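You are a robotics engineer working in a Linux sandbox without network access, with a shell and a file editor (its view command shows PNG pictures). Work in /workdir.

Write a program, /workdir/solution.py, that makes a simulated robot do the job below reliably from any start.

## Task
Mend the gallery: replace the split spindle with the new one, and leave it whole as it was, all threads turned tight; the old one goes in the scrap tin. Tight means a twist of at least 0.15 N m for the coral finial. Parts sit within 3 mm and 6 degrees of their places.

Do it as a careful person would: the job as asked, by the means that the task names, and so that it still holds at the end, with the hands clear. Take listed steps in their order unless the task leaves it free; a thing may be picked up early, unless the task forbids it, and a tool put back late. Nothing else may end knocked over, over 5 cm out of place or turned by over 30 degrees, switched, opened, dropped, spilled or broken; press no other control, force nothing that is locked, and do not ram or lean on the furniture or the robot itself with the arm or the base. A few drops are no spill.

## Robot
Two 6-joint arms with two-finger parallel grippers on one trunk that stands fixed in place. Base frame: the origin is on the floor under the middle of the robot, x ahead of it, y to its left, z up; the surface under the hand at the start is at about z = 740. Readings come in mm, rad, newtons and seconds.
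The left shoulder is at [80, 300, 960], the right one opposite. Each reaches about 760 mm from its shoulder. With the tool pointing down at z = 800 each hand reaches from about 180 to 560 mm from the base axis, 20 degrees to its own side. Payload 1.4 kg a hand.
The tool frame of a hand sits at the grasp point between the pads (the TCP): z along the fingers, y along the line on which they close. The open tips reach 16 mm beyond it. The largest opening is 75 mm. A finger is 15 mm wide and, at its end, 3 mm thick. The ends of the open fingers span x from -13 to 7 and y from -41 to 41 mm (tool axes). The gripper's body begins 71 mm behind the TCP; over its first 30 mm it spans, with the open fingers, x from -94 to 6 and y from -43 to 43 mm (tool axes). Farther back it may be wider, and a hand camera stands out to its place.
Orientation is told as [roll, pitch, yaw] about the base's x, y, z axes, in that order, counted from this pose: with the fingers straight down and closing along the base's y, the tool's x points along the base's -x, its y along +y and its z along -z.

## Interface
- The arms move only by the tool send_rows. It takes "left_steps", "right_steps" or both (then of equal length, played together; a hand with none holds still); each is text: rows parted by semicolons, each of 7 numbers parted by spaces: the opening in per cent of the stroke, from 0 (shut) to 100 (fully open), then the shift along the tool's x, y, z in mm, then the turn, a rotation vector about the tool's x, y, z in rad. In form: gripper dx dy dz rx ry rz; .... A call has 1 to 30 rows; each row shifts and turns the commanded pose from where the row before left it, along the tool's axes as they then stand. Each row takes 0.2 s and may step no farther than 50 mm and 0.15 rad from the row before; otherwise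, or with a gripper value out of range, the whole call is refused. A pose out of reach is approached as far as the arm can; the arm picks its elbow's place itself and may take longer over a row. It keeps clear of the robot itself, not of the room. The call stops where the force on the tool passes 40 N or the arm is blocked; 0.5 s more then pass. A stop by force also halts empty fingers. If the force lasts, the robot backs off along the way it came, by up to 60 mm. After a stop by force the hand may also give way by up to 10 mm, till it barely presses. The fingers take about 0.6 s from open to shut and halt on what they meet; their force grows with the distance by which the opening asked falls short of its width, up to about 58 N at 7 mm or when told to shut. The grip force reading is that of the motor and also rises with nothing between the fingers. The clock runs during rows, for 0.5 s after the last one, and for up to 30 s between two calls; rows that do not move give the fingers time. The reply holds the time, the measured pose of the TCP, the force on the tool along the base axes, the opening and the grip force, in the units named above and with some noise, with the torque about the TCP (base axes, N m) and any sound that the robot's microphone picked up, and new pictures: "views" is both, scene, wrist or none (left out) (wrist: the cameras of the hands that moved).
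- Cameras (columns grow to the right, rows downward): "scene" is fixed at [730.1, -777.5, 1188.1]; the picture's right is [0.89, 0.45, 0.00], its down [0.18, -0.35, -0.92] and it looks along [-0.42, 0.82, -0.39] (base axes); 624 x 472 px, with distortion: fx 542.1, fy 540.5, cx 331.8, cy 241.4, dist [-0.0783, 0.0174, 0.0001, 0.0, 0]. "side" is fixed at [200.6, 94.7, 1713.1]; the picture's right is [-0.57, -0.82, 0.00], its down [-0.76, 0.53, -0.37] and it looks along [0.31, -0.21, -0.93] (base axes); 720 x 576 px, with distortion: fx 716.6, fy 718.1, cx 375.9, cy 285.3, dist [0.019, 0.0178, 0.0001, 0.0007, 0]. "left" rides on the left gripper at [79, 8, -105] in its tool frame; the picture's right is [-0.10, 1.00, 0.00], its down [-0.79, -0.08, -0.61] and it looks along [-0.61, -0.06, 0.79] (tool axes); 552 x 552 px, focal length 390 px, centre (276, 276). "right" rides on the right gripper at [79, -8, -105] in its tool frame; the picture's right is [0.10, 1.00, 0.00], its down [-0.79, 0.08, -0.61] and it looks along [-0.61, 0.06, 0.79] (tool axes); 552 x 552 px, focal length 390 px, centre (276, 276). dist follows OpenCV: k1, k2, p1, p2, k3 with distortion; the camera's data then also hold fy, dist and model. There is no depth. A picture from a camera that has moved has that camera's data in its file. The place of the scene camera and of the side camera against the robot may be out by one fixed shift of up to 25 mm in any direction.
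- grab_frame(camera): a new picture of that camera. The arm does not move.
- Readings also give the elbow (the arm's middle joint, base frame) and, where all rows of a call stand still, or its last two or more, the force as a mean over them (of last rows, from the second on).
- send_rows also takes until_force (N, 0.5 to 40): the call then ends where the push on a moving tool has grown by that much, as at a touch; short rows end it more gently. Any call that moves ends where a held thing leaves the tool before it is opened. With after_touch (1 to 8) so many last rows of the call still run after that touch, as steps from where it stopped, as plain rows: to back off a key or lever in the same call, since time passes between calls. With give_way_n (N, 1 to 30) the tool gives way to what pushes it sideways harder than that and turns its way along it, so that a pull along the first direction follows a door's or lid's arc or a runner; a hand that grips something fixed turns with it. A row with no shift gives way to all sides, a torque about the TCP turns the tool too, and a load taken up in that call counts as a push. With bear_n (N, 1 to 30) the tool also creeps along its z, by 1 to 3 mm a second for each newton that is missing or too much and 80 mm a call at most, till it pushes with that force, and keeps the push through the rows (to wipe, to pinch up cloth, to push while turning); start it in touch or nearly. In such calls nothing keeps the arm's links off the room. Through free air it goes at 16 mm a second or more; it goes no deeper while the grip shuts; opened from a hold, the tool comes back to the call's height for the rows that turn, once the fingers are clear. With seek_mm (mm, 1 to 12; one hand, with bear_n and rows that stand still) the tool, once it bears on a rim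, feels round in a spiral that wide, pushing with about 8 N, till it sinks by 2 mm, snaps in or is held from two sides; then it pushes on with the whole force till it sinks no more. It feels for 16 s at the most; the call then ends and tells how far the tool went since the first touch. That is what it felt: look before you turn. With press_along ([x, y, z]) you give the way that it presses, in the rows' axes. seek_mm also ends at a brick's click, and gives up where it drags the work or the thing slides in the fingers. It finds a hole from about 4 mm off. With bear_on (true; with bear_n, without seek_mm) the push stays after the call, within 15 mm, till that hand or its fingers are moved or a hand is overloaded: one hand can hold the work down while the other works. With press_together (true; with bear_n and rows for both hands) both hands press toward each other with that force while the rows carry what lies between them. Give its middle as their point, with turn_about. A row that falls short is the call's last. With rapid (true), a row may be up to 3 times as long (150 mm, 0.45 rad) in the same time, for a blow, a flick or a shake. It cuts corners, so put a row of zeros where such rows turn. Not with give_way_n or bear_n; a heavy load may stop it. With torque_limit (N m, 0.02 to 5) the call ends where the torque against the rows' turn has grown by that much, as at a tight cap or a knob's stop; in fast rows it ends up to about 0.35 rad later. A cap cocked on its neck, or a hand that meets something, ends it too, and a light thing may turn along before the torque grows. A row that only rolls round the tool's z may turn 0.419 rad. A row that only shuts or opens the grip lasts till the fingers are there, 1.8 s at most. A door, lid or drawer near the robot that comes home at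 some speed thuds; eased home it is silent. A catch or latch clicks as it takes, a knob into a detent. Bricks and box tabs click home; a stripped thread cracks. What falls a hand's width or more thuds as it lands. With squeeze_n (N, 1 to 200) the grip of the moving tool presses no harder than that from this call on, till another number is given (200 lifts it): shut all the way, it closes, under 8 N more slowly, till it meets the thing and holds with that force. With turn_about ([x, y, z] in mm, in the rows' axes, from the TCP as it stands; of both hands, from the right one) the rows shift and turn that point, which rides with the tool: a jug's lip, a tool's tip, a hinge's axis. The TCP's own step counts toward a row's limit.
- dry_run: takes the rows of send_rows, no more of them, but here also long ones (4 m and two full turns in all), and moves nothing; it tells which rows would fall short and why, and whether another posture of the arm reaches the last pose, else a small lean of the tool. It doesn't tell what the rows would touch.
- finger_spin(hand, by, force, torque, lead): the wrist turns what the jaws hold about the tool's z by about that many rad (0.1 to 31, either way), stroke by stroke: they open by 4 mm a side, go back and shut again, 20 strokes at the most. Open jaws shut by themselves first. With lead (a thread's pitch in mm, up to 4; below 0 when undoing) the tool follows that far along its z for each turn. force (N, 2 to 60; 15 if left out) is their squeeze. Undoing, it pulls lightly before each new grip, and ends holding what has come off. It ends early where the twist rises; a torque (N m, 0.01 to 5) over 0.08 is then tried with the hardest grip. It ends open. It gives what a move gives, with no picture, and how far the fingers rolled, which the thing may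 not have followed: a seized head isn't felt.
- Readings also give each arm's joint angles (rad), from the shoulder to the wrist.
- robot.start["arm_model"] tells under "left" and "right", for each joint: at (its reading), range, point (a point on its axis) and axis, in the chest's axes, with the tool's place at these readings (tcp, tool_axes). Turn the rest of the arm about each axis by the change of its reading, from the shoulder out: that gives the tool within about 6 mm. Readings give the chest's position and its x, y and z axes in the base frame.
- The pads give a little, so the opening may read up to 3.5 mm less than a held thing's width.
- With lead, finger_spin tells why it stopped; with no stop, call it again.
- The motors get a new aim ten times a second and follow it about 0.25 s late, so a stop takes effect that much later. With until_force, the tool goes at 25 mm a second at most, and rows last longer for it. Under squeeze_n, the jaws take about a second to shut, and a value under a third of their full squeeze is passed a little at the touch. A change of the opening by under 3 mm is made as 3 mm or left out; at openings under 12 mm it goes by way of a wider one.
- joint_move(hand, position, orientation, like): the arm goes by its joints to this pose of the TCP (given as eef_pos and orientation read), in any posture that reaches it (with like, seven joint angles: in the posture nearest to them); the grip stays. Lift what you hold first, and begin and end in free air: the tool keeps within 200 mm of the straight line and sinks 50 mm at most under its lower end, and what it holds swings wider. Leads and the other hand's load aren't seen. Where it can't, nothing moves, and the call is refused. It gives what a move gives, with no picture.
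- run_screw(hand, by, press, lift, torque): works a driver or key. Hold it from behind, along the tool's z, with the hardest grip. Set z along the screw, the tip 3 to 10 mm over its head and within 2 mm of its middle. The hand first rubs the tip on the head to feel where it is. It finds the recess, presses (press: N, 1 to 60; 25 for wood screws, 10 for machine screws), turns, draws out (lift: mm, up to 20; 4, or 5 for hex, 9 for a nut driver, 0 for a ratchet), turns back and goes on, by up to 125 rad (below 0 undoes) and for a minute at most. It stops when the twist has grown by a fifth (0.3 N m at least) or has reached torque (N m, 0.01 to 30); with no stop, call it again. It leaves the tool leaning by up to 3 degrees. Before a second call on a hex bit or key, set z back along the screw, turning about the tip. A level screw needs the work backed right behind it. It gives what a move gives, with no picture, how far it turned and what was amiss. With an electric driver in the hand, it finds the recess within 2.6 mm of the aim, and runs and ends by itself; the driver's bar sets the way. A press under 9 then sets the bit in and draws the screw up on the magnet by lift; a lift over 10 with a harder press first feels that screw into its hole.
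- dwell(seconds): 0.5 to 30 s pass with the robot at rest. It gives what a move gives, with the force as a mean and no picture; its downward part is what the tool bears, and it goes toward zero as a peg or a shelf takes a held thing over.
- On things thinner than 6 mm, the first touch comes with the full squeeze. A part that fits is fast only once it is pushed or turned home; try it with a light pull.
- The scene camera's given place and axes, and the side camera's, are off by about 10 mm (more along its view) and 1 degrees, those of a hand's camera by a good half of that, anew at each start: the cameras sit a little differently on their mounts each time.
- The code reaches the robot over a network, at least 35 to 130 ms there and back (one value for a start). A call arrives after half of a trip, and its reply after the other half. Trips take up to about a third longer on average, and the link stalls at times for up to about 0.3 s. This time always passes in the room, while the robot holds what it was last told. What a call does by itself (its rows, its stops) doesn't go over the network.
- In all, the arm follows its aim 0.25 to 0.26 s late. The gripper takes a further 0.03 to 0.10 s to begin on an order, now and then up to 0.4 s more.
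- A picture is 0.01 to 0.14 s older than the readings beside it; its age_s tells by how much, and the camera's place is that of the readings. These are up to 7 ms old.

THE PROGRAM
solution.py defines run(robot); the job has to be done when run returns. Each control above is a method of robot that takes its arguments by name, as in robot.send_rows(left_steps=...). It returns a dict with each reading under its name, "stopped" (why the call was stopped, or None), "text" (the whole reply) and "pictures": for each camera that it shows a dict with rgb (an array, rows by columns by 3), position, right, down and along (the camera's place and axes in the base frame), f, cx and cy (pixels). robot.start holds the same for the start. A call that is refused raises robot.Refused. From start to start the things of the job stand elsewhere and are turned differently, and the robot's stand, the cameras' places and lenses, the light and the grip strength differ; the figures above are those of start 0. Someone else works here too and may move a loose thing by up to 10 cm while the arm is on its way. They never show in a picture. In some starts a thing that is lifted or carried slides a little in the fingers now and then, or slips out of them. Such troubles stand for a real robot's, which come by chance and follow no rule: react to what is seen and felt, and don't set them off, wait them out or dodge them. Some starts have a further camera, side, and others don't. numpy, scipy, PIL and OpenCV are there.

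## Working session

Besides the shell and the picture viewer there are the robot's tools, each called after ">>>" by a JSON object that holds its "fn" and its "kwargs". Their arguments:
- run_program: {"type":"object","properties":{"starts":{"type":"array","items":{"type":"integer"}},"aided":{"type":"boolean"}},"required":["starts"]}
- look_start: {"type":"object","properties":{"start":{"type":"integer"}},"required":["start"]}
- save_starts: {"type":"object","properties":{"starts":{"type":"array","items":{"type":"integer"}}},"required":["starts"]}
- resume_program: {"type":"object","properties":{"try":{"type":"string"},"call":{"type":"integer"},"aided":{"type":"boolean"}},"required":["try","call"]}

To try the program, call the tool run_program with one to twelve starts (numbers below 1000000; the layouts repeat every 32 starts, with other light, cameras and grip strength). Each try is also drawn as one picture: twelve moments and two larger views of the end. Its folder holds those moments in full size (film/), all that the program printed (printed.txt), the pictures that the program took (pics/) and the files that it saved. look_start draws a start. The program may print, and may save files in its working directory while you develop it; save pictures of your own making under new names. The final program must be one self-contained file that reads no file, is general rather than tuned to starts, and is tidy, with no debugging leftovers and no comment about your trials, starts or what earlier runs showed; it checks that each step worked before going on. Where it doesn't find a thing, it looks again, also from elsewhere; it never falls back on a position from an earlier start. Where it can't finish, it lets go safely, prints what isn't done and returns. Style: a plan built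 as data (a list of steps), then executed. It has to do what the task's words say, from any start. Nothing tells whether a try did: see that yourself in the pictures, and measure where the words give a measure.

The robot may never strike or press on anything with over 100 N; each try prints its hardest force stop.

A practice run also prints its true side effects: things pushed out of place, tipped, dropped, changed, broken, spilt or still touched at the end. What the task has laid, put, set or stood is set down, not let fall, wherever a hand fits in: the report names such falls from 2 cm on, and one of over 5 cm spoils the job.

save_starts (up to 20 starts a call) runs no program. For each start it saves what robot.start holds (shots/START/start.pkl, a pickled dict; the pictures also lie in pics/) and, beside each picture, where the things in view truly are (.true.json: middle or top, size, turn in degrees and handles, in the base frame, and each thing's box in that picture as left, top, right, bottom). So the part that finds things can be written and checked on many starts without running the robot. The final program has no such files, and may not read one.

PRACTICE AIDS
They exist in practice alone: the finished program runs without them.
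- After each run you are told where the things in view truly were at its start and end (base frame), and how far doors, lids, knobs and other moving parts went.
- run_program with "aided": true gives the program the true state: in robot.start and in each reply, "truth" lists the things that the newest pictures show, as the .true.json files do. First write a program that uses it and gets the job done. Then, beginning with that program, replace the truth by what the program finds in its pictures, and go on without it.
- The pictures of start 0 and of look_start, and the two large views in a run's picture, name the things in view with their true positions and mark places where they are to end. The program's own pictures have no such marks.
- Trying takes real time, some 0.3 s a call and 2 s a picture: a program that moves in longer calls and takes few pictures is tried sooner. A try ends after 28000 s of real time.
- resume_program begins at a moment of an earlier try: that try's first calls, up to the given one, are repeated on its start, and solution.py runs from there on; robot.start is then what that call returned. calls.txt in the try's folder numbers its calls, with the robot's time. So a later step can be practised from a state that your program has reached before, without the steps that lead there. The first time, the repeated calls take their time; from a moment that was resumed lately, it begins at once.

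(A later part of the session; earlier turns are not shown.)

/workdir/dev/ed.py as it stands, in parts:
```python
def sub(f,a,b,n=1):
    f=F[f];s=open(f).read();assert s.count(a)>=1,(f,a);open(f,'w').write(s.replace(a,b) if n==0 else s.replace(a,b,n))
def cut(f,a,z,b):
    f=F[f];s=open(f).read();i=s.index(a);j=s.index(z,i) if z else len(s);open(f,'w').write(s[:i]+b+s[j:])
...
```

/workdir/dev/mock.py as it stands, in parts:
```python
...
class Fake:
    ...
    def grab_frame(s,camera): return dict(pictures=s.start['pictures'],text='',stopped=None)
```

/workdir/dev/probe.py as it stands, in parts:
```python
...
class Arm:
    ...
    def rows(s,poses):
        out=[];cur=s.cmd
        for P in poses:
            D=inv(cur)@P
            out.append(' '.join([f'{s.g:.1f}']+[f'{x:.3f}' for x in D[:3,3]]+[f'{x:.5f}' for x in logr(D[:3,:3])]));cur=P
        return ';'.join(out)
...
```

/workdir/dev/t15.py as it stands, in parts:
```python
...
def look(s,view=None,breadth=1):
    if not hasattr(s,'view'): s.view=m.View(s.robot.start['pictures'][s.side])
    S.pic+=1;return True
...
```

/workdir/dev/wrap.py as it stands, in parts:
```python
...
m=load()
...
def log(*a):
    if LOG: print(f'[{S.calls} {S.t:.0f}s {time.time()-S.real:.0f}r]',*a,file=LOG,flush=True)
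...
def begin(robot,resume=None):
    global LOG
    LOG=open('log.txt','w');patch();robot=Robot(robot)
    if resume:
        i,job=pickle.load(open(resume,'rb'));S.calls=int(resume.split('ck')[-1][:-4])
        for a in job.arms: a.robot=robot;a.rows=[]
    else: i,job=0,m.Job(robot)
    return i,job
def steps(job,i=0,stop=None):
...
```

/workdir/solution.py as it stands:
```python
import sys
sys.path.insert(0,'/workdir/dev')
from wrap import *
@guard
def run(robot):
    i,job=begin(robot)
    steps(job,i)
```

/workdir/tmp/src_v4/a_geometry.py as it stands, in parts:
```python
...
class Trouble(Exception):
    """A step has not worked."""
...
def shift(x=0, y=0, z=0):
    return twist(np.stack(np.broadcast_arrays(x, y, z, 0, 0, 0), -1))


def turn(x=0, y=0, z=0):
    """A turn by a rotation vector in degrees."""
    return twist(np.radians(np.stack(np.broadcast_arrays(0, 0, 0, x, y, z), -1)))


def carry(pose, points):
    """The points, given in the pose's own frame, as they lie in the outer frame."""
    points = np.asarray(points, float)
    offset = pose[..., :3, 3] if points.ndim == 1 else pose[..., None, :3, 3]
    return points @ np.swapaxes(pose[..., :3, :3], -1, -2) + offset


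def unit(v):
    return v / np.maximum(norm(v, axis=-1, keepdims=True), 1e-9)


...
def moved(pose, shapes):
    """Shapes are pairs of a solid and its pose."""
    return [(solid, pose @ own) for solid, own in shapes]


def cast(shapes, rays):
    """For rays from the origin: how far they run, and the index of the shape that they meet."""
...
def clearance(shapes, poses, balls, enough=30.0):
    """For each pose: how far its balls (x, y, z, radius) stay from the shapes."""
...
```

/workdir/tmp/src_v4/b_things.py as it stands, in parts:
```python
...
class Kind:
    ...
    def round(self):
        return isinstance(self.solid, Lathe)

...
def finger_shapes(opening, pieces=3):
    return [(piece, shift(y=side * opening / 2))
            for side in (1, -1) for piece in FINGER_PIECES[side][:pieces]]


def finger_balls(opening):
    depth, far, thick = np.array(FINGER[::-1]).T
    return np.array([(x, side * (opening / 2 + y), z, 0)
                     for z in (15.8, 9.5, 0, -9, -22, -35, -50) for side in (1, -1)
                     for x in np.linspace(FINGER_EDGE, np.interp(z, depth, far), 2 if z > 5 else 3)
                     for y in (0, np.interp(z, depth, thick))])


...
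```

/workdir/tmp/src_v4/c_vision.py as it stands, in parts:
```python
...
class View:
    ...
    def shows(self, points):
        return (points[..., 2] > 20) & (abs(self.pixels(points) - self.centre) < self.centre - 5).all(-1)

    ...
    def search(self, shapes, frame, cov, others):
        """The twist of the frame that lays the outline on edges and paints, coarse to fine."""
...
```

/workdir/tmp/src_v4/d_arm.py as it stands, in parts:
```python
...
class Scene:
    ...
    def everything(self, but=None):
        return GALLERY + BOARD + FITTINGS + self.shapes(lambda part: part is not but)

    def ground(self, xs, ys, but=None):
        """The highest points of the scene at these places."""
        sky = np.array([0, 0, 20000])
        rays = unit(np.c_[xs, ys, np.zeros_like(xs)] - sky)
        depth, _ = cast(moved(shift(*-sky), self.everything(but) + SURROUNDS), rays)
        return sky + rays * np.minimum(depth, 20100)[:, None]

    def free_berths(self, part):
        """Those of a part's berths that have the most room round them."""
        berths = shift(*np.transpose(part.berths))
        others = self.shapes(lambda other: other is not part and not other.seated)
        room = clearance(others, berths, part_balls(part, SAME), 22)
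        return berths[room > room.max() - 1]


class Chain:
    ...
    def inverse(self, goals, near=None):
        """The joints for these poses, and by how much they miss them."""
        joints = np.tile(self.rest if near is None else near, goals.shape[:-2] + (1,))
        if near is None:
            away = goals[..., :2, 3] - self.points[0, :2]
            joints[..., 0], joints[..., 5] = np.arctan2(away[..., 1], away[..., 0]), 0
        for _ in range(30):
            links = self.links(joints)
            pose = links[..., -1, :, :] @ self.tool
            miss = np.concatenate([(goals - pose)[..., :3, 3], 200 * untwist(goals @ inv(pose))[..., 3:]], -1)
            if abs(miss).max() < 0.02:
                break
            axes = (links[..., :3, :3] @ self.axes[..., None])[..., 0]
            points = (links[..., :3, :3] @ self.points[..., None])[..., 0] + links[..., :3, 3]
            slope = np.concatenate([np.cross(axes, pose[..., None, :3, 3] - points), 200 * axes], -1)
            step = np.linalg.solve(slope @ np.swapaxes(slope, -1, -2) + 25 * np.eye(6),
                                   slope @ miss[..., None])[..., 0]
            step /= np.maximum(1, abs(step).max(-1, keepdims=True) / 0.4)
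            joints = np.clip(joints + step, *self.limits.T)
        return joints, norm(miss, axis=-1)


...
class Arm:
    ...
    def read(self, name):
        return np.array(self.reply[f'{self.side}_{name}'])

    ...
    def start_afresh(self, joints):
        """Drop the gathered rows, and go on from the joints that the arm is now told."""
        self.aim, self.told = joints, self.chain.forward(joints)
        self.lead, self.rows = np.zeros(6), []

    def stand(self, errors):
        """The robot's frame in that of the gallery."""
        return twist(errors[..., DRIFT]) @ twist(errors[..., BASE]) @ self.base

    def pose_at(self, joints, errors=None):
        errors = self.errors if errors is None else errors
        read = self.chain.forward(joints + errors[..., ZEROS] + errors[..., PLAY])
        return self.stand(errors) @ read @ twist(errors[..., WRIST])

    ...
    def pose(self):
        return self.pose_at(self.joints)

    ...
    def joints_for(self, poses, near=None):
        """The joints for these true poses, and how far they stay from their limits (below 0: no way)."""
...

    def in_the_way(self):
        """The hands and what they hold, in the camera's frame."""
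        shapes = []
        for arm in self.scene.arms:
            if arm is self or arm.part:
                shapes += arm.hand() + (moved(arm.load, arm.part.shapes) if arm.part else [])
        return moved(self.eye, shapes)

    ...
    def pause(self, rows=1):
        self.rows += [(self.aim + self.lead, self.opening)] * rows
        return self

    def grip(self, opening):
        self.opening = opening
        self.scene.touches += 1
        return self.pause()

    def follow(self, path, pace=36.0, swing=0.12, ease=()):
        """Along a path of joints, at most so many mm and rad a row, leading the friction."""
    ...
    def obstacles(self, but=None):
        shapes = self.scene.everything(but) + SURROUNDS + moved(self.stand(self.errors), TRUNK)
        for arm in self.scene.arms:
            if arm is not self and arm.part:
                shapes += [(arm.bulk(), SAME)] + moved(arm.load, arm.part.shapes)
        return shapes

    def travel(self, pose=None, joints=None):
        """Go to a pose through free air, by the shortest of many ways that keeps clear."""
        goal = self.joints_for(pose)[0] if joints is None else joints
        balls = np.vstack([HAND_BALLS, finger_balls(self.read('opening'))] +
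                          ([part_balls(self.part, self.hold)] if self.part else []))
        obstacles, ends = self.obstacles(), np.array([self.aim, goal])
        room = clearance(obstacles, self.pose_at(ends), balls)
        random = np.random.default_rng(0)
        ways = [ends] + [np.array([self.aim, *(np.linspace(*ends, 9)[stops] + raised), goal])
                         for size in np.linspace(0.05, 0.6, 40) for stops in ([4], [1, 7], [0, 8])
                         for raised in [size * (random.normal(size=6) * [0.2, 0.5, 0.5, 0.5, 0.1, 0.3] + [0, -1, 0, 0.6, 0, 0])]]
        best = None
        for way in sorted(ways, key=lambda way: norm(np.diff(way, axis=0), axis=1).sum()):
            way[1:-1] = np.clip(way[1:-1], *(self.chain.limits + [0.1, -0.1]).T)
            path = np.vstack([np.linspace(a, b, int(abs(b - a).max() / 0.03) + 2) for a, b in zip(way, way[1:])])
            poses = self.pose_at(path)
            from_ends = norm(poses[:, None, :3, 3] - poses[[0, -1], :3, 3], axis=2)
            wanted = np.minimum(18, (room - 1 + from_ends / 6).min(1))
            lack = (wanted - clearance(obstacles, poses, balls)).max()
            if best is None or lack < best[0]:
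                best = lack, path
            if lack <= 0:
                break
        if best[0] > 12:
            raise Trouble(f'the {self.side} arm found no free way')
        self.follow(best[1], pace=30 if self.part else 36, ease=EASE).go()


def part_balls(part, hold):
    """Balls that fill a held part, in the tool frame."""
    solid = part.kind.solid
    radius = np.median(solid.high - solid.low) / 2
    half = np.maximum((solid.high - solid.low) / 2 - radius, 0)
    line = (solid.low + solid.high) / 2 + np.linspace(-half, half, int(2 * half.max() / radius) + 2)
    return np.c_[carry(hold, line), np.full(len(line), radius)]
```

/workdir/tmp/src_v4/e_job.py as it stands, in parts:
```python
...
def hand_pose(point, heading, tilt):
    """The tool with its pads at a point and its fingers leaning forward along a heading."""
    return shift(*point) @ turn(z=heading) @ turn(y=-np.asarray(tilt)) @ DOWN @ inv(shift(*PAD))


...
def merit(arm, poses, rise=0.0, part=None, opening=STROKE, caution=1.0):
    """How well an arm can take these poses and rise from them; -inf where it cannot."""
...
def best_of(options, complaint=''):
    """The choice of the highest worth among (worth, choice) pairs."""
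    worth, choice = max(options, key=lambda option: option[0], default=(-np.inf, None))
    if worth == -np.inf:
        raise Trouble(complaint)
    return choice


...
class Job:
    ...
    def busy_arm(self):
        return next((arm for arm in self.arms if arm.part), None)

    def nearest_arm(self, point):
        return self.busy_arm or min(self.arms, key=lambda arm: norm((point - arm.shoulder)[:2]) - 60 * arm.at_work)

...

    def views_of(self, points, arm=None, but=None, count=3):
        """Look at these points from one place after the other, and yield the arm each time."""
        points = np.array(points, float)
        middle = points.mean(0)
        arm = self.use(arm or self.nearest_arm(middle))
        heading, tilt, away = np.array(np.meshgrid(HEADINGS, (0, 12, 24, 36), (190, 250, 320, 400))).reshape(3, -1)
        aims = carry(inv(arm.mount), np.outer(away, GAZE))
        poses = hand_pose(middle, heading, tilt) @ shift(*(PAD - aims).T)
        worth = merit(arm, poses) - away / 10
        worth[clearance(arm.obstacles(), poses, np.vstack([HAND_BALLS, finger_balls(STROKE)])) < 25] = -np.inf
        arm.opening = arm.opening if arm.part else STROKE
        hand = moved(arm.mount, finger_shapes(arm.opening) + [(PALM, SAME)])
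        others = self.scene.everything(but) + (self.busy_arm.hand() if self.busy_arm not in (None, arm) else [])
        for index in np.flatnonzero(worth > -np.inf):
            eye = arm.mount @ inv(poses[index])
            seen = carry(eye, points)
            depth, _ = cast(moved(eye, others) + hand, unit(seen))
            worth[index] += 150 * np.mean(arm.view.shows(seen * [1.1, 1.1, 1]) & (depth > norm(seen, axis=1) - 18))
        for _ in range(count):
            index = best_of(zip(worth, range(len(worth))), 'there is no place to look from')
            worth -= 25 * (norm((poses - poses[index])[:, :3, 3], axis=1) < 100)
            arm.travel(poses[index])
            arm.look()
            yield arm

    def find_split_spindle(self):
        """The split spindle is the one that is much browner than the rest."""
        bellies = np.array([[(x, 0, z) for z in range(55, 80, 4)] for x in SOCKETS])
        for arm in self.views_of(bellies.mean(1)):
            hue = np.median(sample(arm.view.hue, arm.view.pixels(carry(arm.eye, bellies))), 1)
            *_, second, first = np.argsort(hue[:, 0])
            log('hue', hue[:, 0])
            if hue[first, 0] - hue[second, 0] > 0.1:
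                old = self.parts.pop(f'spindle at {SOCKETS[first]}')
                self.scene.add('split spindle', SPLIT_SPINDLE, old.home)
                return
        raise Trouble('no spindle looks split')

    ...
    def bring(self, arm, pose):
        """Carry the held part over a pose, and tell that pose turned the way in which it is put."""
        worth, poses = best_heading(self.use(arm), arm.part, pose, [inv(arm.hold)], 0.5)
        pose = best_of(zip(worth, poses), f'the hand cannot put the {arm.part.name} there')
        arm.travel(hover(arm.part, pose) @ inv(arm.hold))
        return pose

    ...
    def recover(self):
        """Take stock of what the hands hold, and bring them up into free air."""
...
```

```bash
cd /workdir; cat > tmp/e1.py <<'E'
from ed import *
sub('d',"joints = np.tile(self.rest if near is None else near, goals.shape[:-2] + (1,))","joints = np.zeros(goals.shape[:-2] + (6,)) + (self.rest if near is None else near)")
sub('d','''        """The hands and what they hold, in the camera's frame."""
        shapes = []
''','''        """The robot's trunk, the hands and what they hold, in the camera's frame."""
        shapes = self.trunk()
''')
sub('d','''    def in_the_way(self):''','''    def trunk(self):
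        return moved(self.stand(self.errors), TRUNK)

    def in_the_way(self):''')
sub('d',"SURROUNDS + moved(self.stand(self.errors), TRUNK)","SURROUNDS + self.trunk()")
cut('d',"    def travel(self","def part_balls",'''    def routes(self, goal):
        """Many paths of joints to a goal: short ones first, and those that keep a load low and in front."""
        line = np.linspace(self.aim, goal, 9)
        detours = shift(0, *np.reshape(np.meshgrid((0, -45, -90, 60), (0, 20, 45, 80, 130, 200)), (2, -1, 1)))
        raised = np.random.default_rng(0).normal((0, -1, 0, 0.6, 0, 0), (0.2, 0.5, 0.5, 0.5, 0.1, 0.3), (24, 1, 6))
        lines = np.vstack([self.joints_for(detours @ self.pose_at(line), line)[0],
                           line + np.linspace(0.05, 0.7, 24)[:, None, None] * raised])
        lines = lines.clip(*(self.chain.limits + [0.1, -0.1]).T)
        ways = np.array([[self.aim, *line[[first, last]], goal] for line in lines
                         for first, last in ((4, 4), (1, 7), (0, 8), (0, 0), (8, 8), (2, 2), (6, 6))])
        lengths = norm(np.diff(ways, axis=1), axis=2)
        if self.part:
            _, y, z = carry(self.pose_at((ways[:, 1:] + ways[:, :-1]) / 2), PAD).T
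            lengths *= (1 + z / 40 + np.maximum(y + 40, 0) / 15).T
        for way in ways[lengths.sum(1).argsort()]:
            yield np.vstack([np.linspace(a, b, int(abs(b - a).max() / 0.03) + 2) for a, b in zip(way, way[1:])])

    def route(self, goal):
        """The first path to these joints that keeps clear, or else the least tight; None if all are blocked."""
        balls = np.vstack([HAND_BALLS, finger_balls(self.read('opening'))]
                          + ([part_balls(self.part, self.hold)] if self.part else []))
        obstacles, ends = self.obstacles(), self.pose_at(np.array([self.aim, goal]))
        room, least, best = clearance(obstacles, ends, balls), 12, None
        for path in self.routes(goal):
            poses = self.pose_at(path)
            from_ends = norm(poses[:, None, :3, 3] - ends[:, :3, 3], axis=2)
            lack = (np.minimum(18, (room - 1 + from_ends / 6).min(1)) - clearance(obstacles, poses, balls)).max()
            if lack <= 0:
                return path
            if lack < least:
                least, best = lack, path
        return best

    def travel(self, pose=None, joints=None):
        """Go to a pose through free air."""
        path = self.route(self.joints_for(pose)[0] if joints is None else joints)
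        if path is None:
            raise Trouble(f'the {self.side} arm found no free way')
        self.follow(path, pace=24 if self.part else 36, ease=EASE).go()


''')
cut('e',"    def views_of(","    def find_split_spindle",'''    def views_of(self, points, arm=None, but=None, count=3):
        """Look at these points from one side after the other, and yield the arm each time."""
        points = np.array(points, float)
        middle = points.mean(0)
        arm = self.use(arm or self.nearest_arm(middle))
        heading, tilt, away = np.reshape(np.meshgrid(HEADINGS, (0, 12, 24, 36), (190, 250, 320, 400)), (3, -1))
        aims = carry(inv(arm.mount), np.outer(away, GAZE))
        poses = hand_pose(middle, heading, tilt) @ shift(*(PAD - aims).T)
        worth = merit(arm, poses) - away / 10
        worth[clearance(arm.obstacles(), poses, np.vstack([HAND_BALLS, finger_balls(STROKE)])) < 25] = -np.inf
        arm.opening = arm.opening if arm.part else STROKE
        hand = moved(arm.mount, finger_shapes(arm.opening) + [(PALM, SAME)])
        others = self.scene.everything(but) + arm.trunk()
        others += self.busy_arm.hand() if self.busy_arm not in (None, arm) else []
        for index in np.flatnonzero(worth > -np.inf):
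            eye = arm.mount @ inv(poses[index])
            seen = carry(eye, points)
            depth, _ = cast(moved(eye, others) + hand, unit(seen))
            worth[index] += 150 * np.mean(arm.view.shows(seen * [1.1, 1.1, 1]) & (depth > norm(seen, axis=1) - 18))
        sides = unit((poses @ inv(arm.mount))[:, :3, 3] - middle)
        for _ in range(count):
            index = best_of(zip(worth, range(len(worth))), 'there is no place to look from')
            worth -= 80 * np.maximum(1 - norm(sides - sides[index], axis=1) / 0.6, 0)
            if arm.route(arm.joints_for(poses[index])[0]) is not None:
                arm.travel(poses[index])
            arm.look()
            yield arm

''')
E
cd dev; cat ed.py; PYTHONPATH=. python3 ../tmp/e1.py; cd ..; export OMP_NUM_THREADS=1; time python3 dev/t15.py "[0,3,1]" 30; cat dev/mock.py
```

```text
def sub(f,a,b,n=1):
    f=F[f];s=open(f).read();assert s.count(a)>=1,(f,a);open(f,'w').write(s.replace(a,b) if n==0 else s.replace(a,b,n))
def cut(f,a,z,b):
    f=F[f];s=open(f).read();i=s.index(a);j=s.index(z,i) if z else len(s);open(f,'w').write(s[:i]+b+s[j:])
import glob
F={f.split('/')[-1][0]:f for f in glob.glob('/workdir/src/*.py')}
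0 (508, -160, -90) sim 899 pics 193 cpu 39 Tr 30 6..174 rightf:r 174/30/0.2 >105/30/0.4@200,-75 | rightc:r 90/15/0.4 >75/14/0.4@264,-143 | Tr 45 56..188 leftfi:r -172/45/0.1 >105/44/0.6@-197,-73 | leftco:r 120/35/0.5 >135/34/0.5@-197,-141 | cap:r -180/10/0.2 >-180/10/0.5@1,-152 | rail:r -180/10/0.2 >-180/10/0.5@1,-152 | splits:l 75/49/0.4 >-180/-20/0.4@-258,20 | newspi:r 75/15/0.5 >105/14/0.3@-45,0 | rail:r -180/10/0.5 >-180/10/0.3@0,0 | cap:r -180/10/0.5 >-180/10/0.2@0,0 | leftco:r 135/35/0.5 >120/34/0.5@-140,0 | leftfi:r 90/35/0.5 >120/34/0.4@-140,0 | Tr 40 62..182 rightc:r 75/15/0.4 >90/14/0.4@140,0 | rightf:r 45/19/0.5
3 (408, -10, -90) sim 810 pics 181 cpu 40 Tr 30 11..215 rightf:r -144/30/0.1 >-180/30/0.4@-197,-140 | rightc:r 120/10/0.6 >150/9/0.2@201,-143 | Tl 15 -38..166 leftfi:l 166/15/0.3 >150/15/0.4@-201,-75 | leftco:l 60/10/0.5 >30/9/0.2@-266,-143 | cap:l -0/15/0.3 >-0/15/0.5@-3,-151 | rail:l -0/25/0.5 >-0/25/0.4@-2,-151 | splits:l 90/50/0.4 >90/0/0.6@-300,-22 | newspi:r 90/15/0.4 >120/14/0.3@-45,0 | rail:r -180/15/0.5 >-180/15/0.4@0,0 | cap:r -180/15/0.5 >-180/15/0.4@0,0 | leftco:l 15/10/0.2 >60/10/0.6@-140,0 | leftfi:l 120/9/0.4 >60/9/0.5@-140,0 | Tl 10 -38..166 rightc:r 165/10/0.2 >120/10/0.6@140,0 | rightf:r 165/25/0.4
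1 (402, 175, -45) sim 871 pics 194 cpu 30 Tl 30 -54..90 rightf:l 90/30/0.1 >-0/30/0.5@197,-139 | rightc:l 15/30/0.5 >30/29/0.4@197,-71 | Tl 0 -63..141 leftfi:l 141/-0/0.4 >-45/0/0.4@-87,-75 | leftco:l 45/-1/0.5 >-45/-1/0.4@83,-74 | cap:l -0/5/0.6 >-0/4/0.5@-3,-150 | rail:l -0/5/0.6 >-0/4/0.5@-3,-149 | splits:l 105/45/0.4 >30/-10/0.2@-336,-1 | newspi:r 90/45/0.5 >105/44/0.4@-45,0 | rail:l -0/5/0.5 >-0/4/0.6@0,0 | cap:l -0/5/0.5 >-0/4/0.6@0,0 | leftco:l -45/-0/0.4 >45/-1/0.5@-140,0 | leftfi:l -45/0/0.4 >45/-0/0.5@-140,0 | Tl 0 -63..141 rightc:l 30/29/0.4 >15/29/0.5@140,0 | rightf:l -0/30/0.5
import sys;sys.path.insert(0,'/workdir/dev')
from wrap import *
LAY={0:(508,-160,-90),23:(508,-210,-90),2:(458,-160,-90),19:(458,-210,-90),8:(458,-110,-90),13:(458,-60,-90),3:(408,-10,-90),6:(408,-60,-90),7:(408,-110,-90),1:(402,175,-45),4:(437,140,-45)}
def mk(s):
    j=m.Job(types.SimpleNamespace(start=pickle.load(open(f'/workdir/shots/{s}/start.pkl','rb'))))
    x,y,h=LAY[s]
    for a in j.arms: a.base=m.inv(m.shift(x,y,752)@m.turn(z=h))
    return j
import wrap
class Fake:
    """ideal kinematic robot, no physics"""
    Refused=ValueError
    def __init__(s,st):
        s.start=st;s.r={k:v for k,v in st.items() if k!='pictures'};s.ch={h:m.Chain(st,h) for h in('left','right')}
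        s.P={h:m.twist(np.r_[st[h+'_eef_pos'],m.Rotation.from_euler('xyz',st[h+'_orientation']).as_rotvec()])@m.DOWN for h in s.ch}
    def send_rows(s,rapid=False,**k):
        s.r=dict(s.r);s.r['text']=''
        for h in s.ch:
            if h+'_steps' in k:
                R=np.array([r.split() for r in k[h+'_steps'].split(';')],float);f=3 if rapid else 1
                assert len(R)<=30 and m.norm(R[:,1:4],axis=1).max()<=50*f and m.norm(R[:,4:],axis=1).max()<=.15*f and 0<=R[:,0].min() and R[:,0].max()<=100,R
                Ps=[]
                for r in R: s.P[h]=s.P[h]@m.twist(r[1:]);Ps.append(s.P[h])
                miss=s.ch[h].inverse(np.array(Ps))[1].max()
                if miss>1: print('   REACH',round(miss),[x.name for x in traceback.extract_stack()[-7:-3]])
                s.r['time']+=.6+.2*len(R);s.r[h+'_eef_pos']=s.P[h][:3,3];s.r[h+'_orientation']=m.Rotation.from_matrix((s.P[h]@m.DOWN)[:3,:3]).as_euler('xyz');s.r[h+'_opening']=R[-1,0]*.75+5*(R[-1,0]<30);s.r[h+'_gripper_force']=20
        for h in s.ch: s.r[h+'_ft_torque']=[0,0,.3]
        return s.r
    def dwell(s,seconds): return s.r
    def grab_frame(s,camera): return dict(pictures=s.start['pictures'],text='',stopped=None)
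real	1m50.306s
user	1m48.523s
sys	0m0.305s
```

```bash
cd /workdir; cat >> dev/wrap.py <<'E'
def snapshot(job,name,**extra):
    keep=[(a.robot,getattr(a,'view',None),a.reply) for a in job.arms]
    for a in job.arms: a.view_id=getattr(getattr(a,'view',None),'id',None);a.robot=None;a.view=None;a.reply={k:v for k,v in a.reply.items() if k!='pictures'}
    pickle.dump((job,extra),open(name,'wb'))
    for a,k in zip(job.arms,keep): a.robot,a.view,a.reply=k
def arm_drop(job,frac):
    """open the fingers at this share of the next loaded travel"""
    S.drop=frac
    if getattr(S,'droppatch',0): return
    S.droppatch=1;go=m.Arm.go
    def g(s,**k):
        if S.drop is not None and s.part and any(x.name=='travel' for x in traceback.extract_stack()):
            n=int(S.drop*len(s.rows));S.drop=None;op=s.opening;N=len(s.rows)
            s.rows=s.rows[:n]+[(j,s.span+7) for j,o in s.rows[n:n+2]]
            log('  DROP',s.part.name,'row',n,'of',N,'at',(s.pose_at(s.rows[-1][0])@s.hold)[:3,3])
            go(s,**k);s.start_afresh(s.chain.inverse(s.told,s.joints)[0]);s.pause(2).grip(op);go(s)
            raise m.Trouble('induced drop')
        return go(s,**k)
    m.Arm.go=g
TNAME={'finial':'coral finial','collar':'brass collar','cap':'oak capping strip','rail':'gallery rail','split spindle':'split spindle','new spindle':'spindle'}
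def true_of(job,part):
    """the truth entry that no other part accounts for"""
    tn=[v for k,v in TNAME.items() if k in part.name][0]
    others=[m.carry(p.pose,p.kind.middle) for p in job.parts.values() if p is not part and p.kind is part.kind]
    c=[t for t in S.truth or [] if t['name']==tn and all(m.norm(m.carry(S.G,t['centre'])-o)>9 for o in others)]
    return c and dict(centre=m.carry(S.G,c[0]['centre']),tilt=c[0].get('tilt'),yaw=c[0].get('yaw',0)-S.yaw,z=np.array(c[0]['foot_top_z'])-752,raw=c[0])
E
cat > dev/drops.py <<'E'
import sys,re
sys.path.insert(0,'/workdir/dev')
from wrap import *
@guard
def run(robot):
    i,job=begin(robot);robot=job.arms[0].robot
    rng=np.random.default_rng(int(re.search(r'start(\d+)',os.getcwd()).group(1)))
    steps(job,0,3)
    def sd(self,arm,place=None):
        part=arm.part;goal=self.scene.free_berths(part)
        if rng.random()<.5: self.bring(arm,goal);goal=part.home
        arm_drop(job,rng.uniform(.2,.8));self.bring(arm,goal)
    m.Job.set_down=sd
    for a,*d in m.PLAN[3:12]:
        log('=====',a,d[:1])
        if a in('scrap','put_on'): arm_drop(job,rng.uniform(.2,.8))
        try: getattr(job,a)(*d)
        except m.Trouble as e:
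            log('TROUBLE',e)
            if 'induced' not in str(e) and 'left the tool' not in str(e): break
            job.recover();part=job.parts[d[0]];T=None
            xs, ys = np.mgrid[-90:91:90, -90:91:90].reshape(2, -1);x,y=part.pose[:2,3];names=[]
            for k in range(2):
                area=job.scene.ground(x+xs,np.minimum(y+ys,100),part)
                if k and not T:
                    for c in robot.start['pictures']:
                        if c in('side','scene') and not T: robot.grab_frame(camera=c);T=true_of(job,part)
                if k and T and part.kind.round: area=np.clip([T['centre']],(-400,-220,0),(400,90,150))
                try:
                    for arm in job.views_of(area,but=part,count=2):
                        T=true_of(job,part) or T
                        snapshot(job,f'snap{S.pic:03d}.pkl',side=arm.side,name=part.name,T=T,shown=bool(true_of(job,part)))
                except m.Trouble as e: log('TROUBLE',e)
            log('LANDED',part.name,T and (T['centre'].round(0),T['tilt'],T['yaw'],T['z']),S.pic)
            if T: part.pose=m.shift(*T['centre'])@m.turn(z=T['yaw'])@m.shift(*-part.kind.middle)
            if T and not part.kind.round and T['centre'][2]>95: break
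    log('===== end')
E
cp dev/drops.py solution.py
```

```text
(no output)
```

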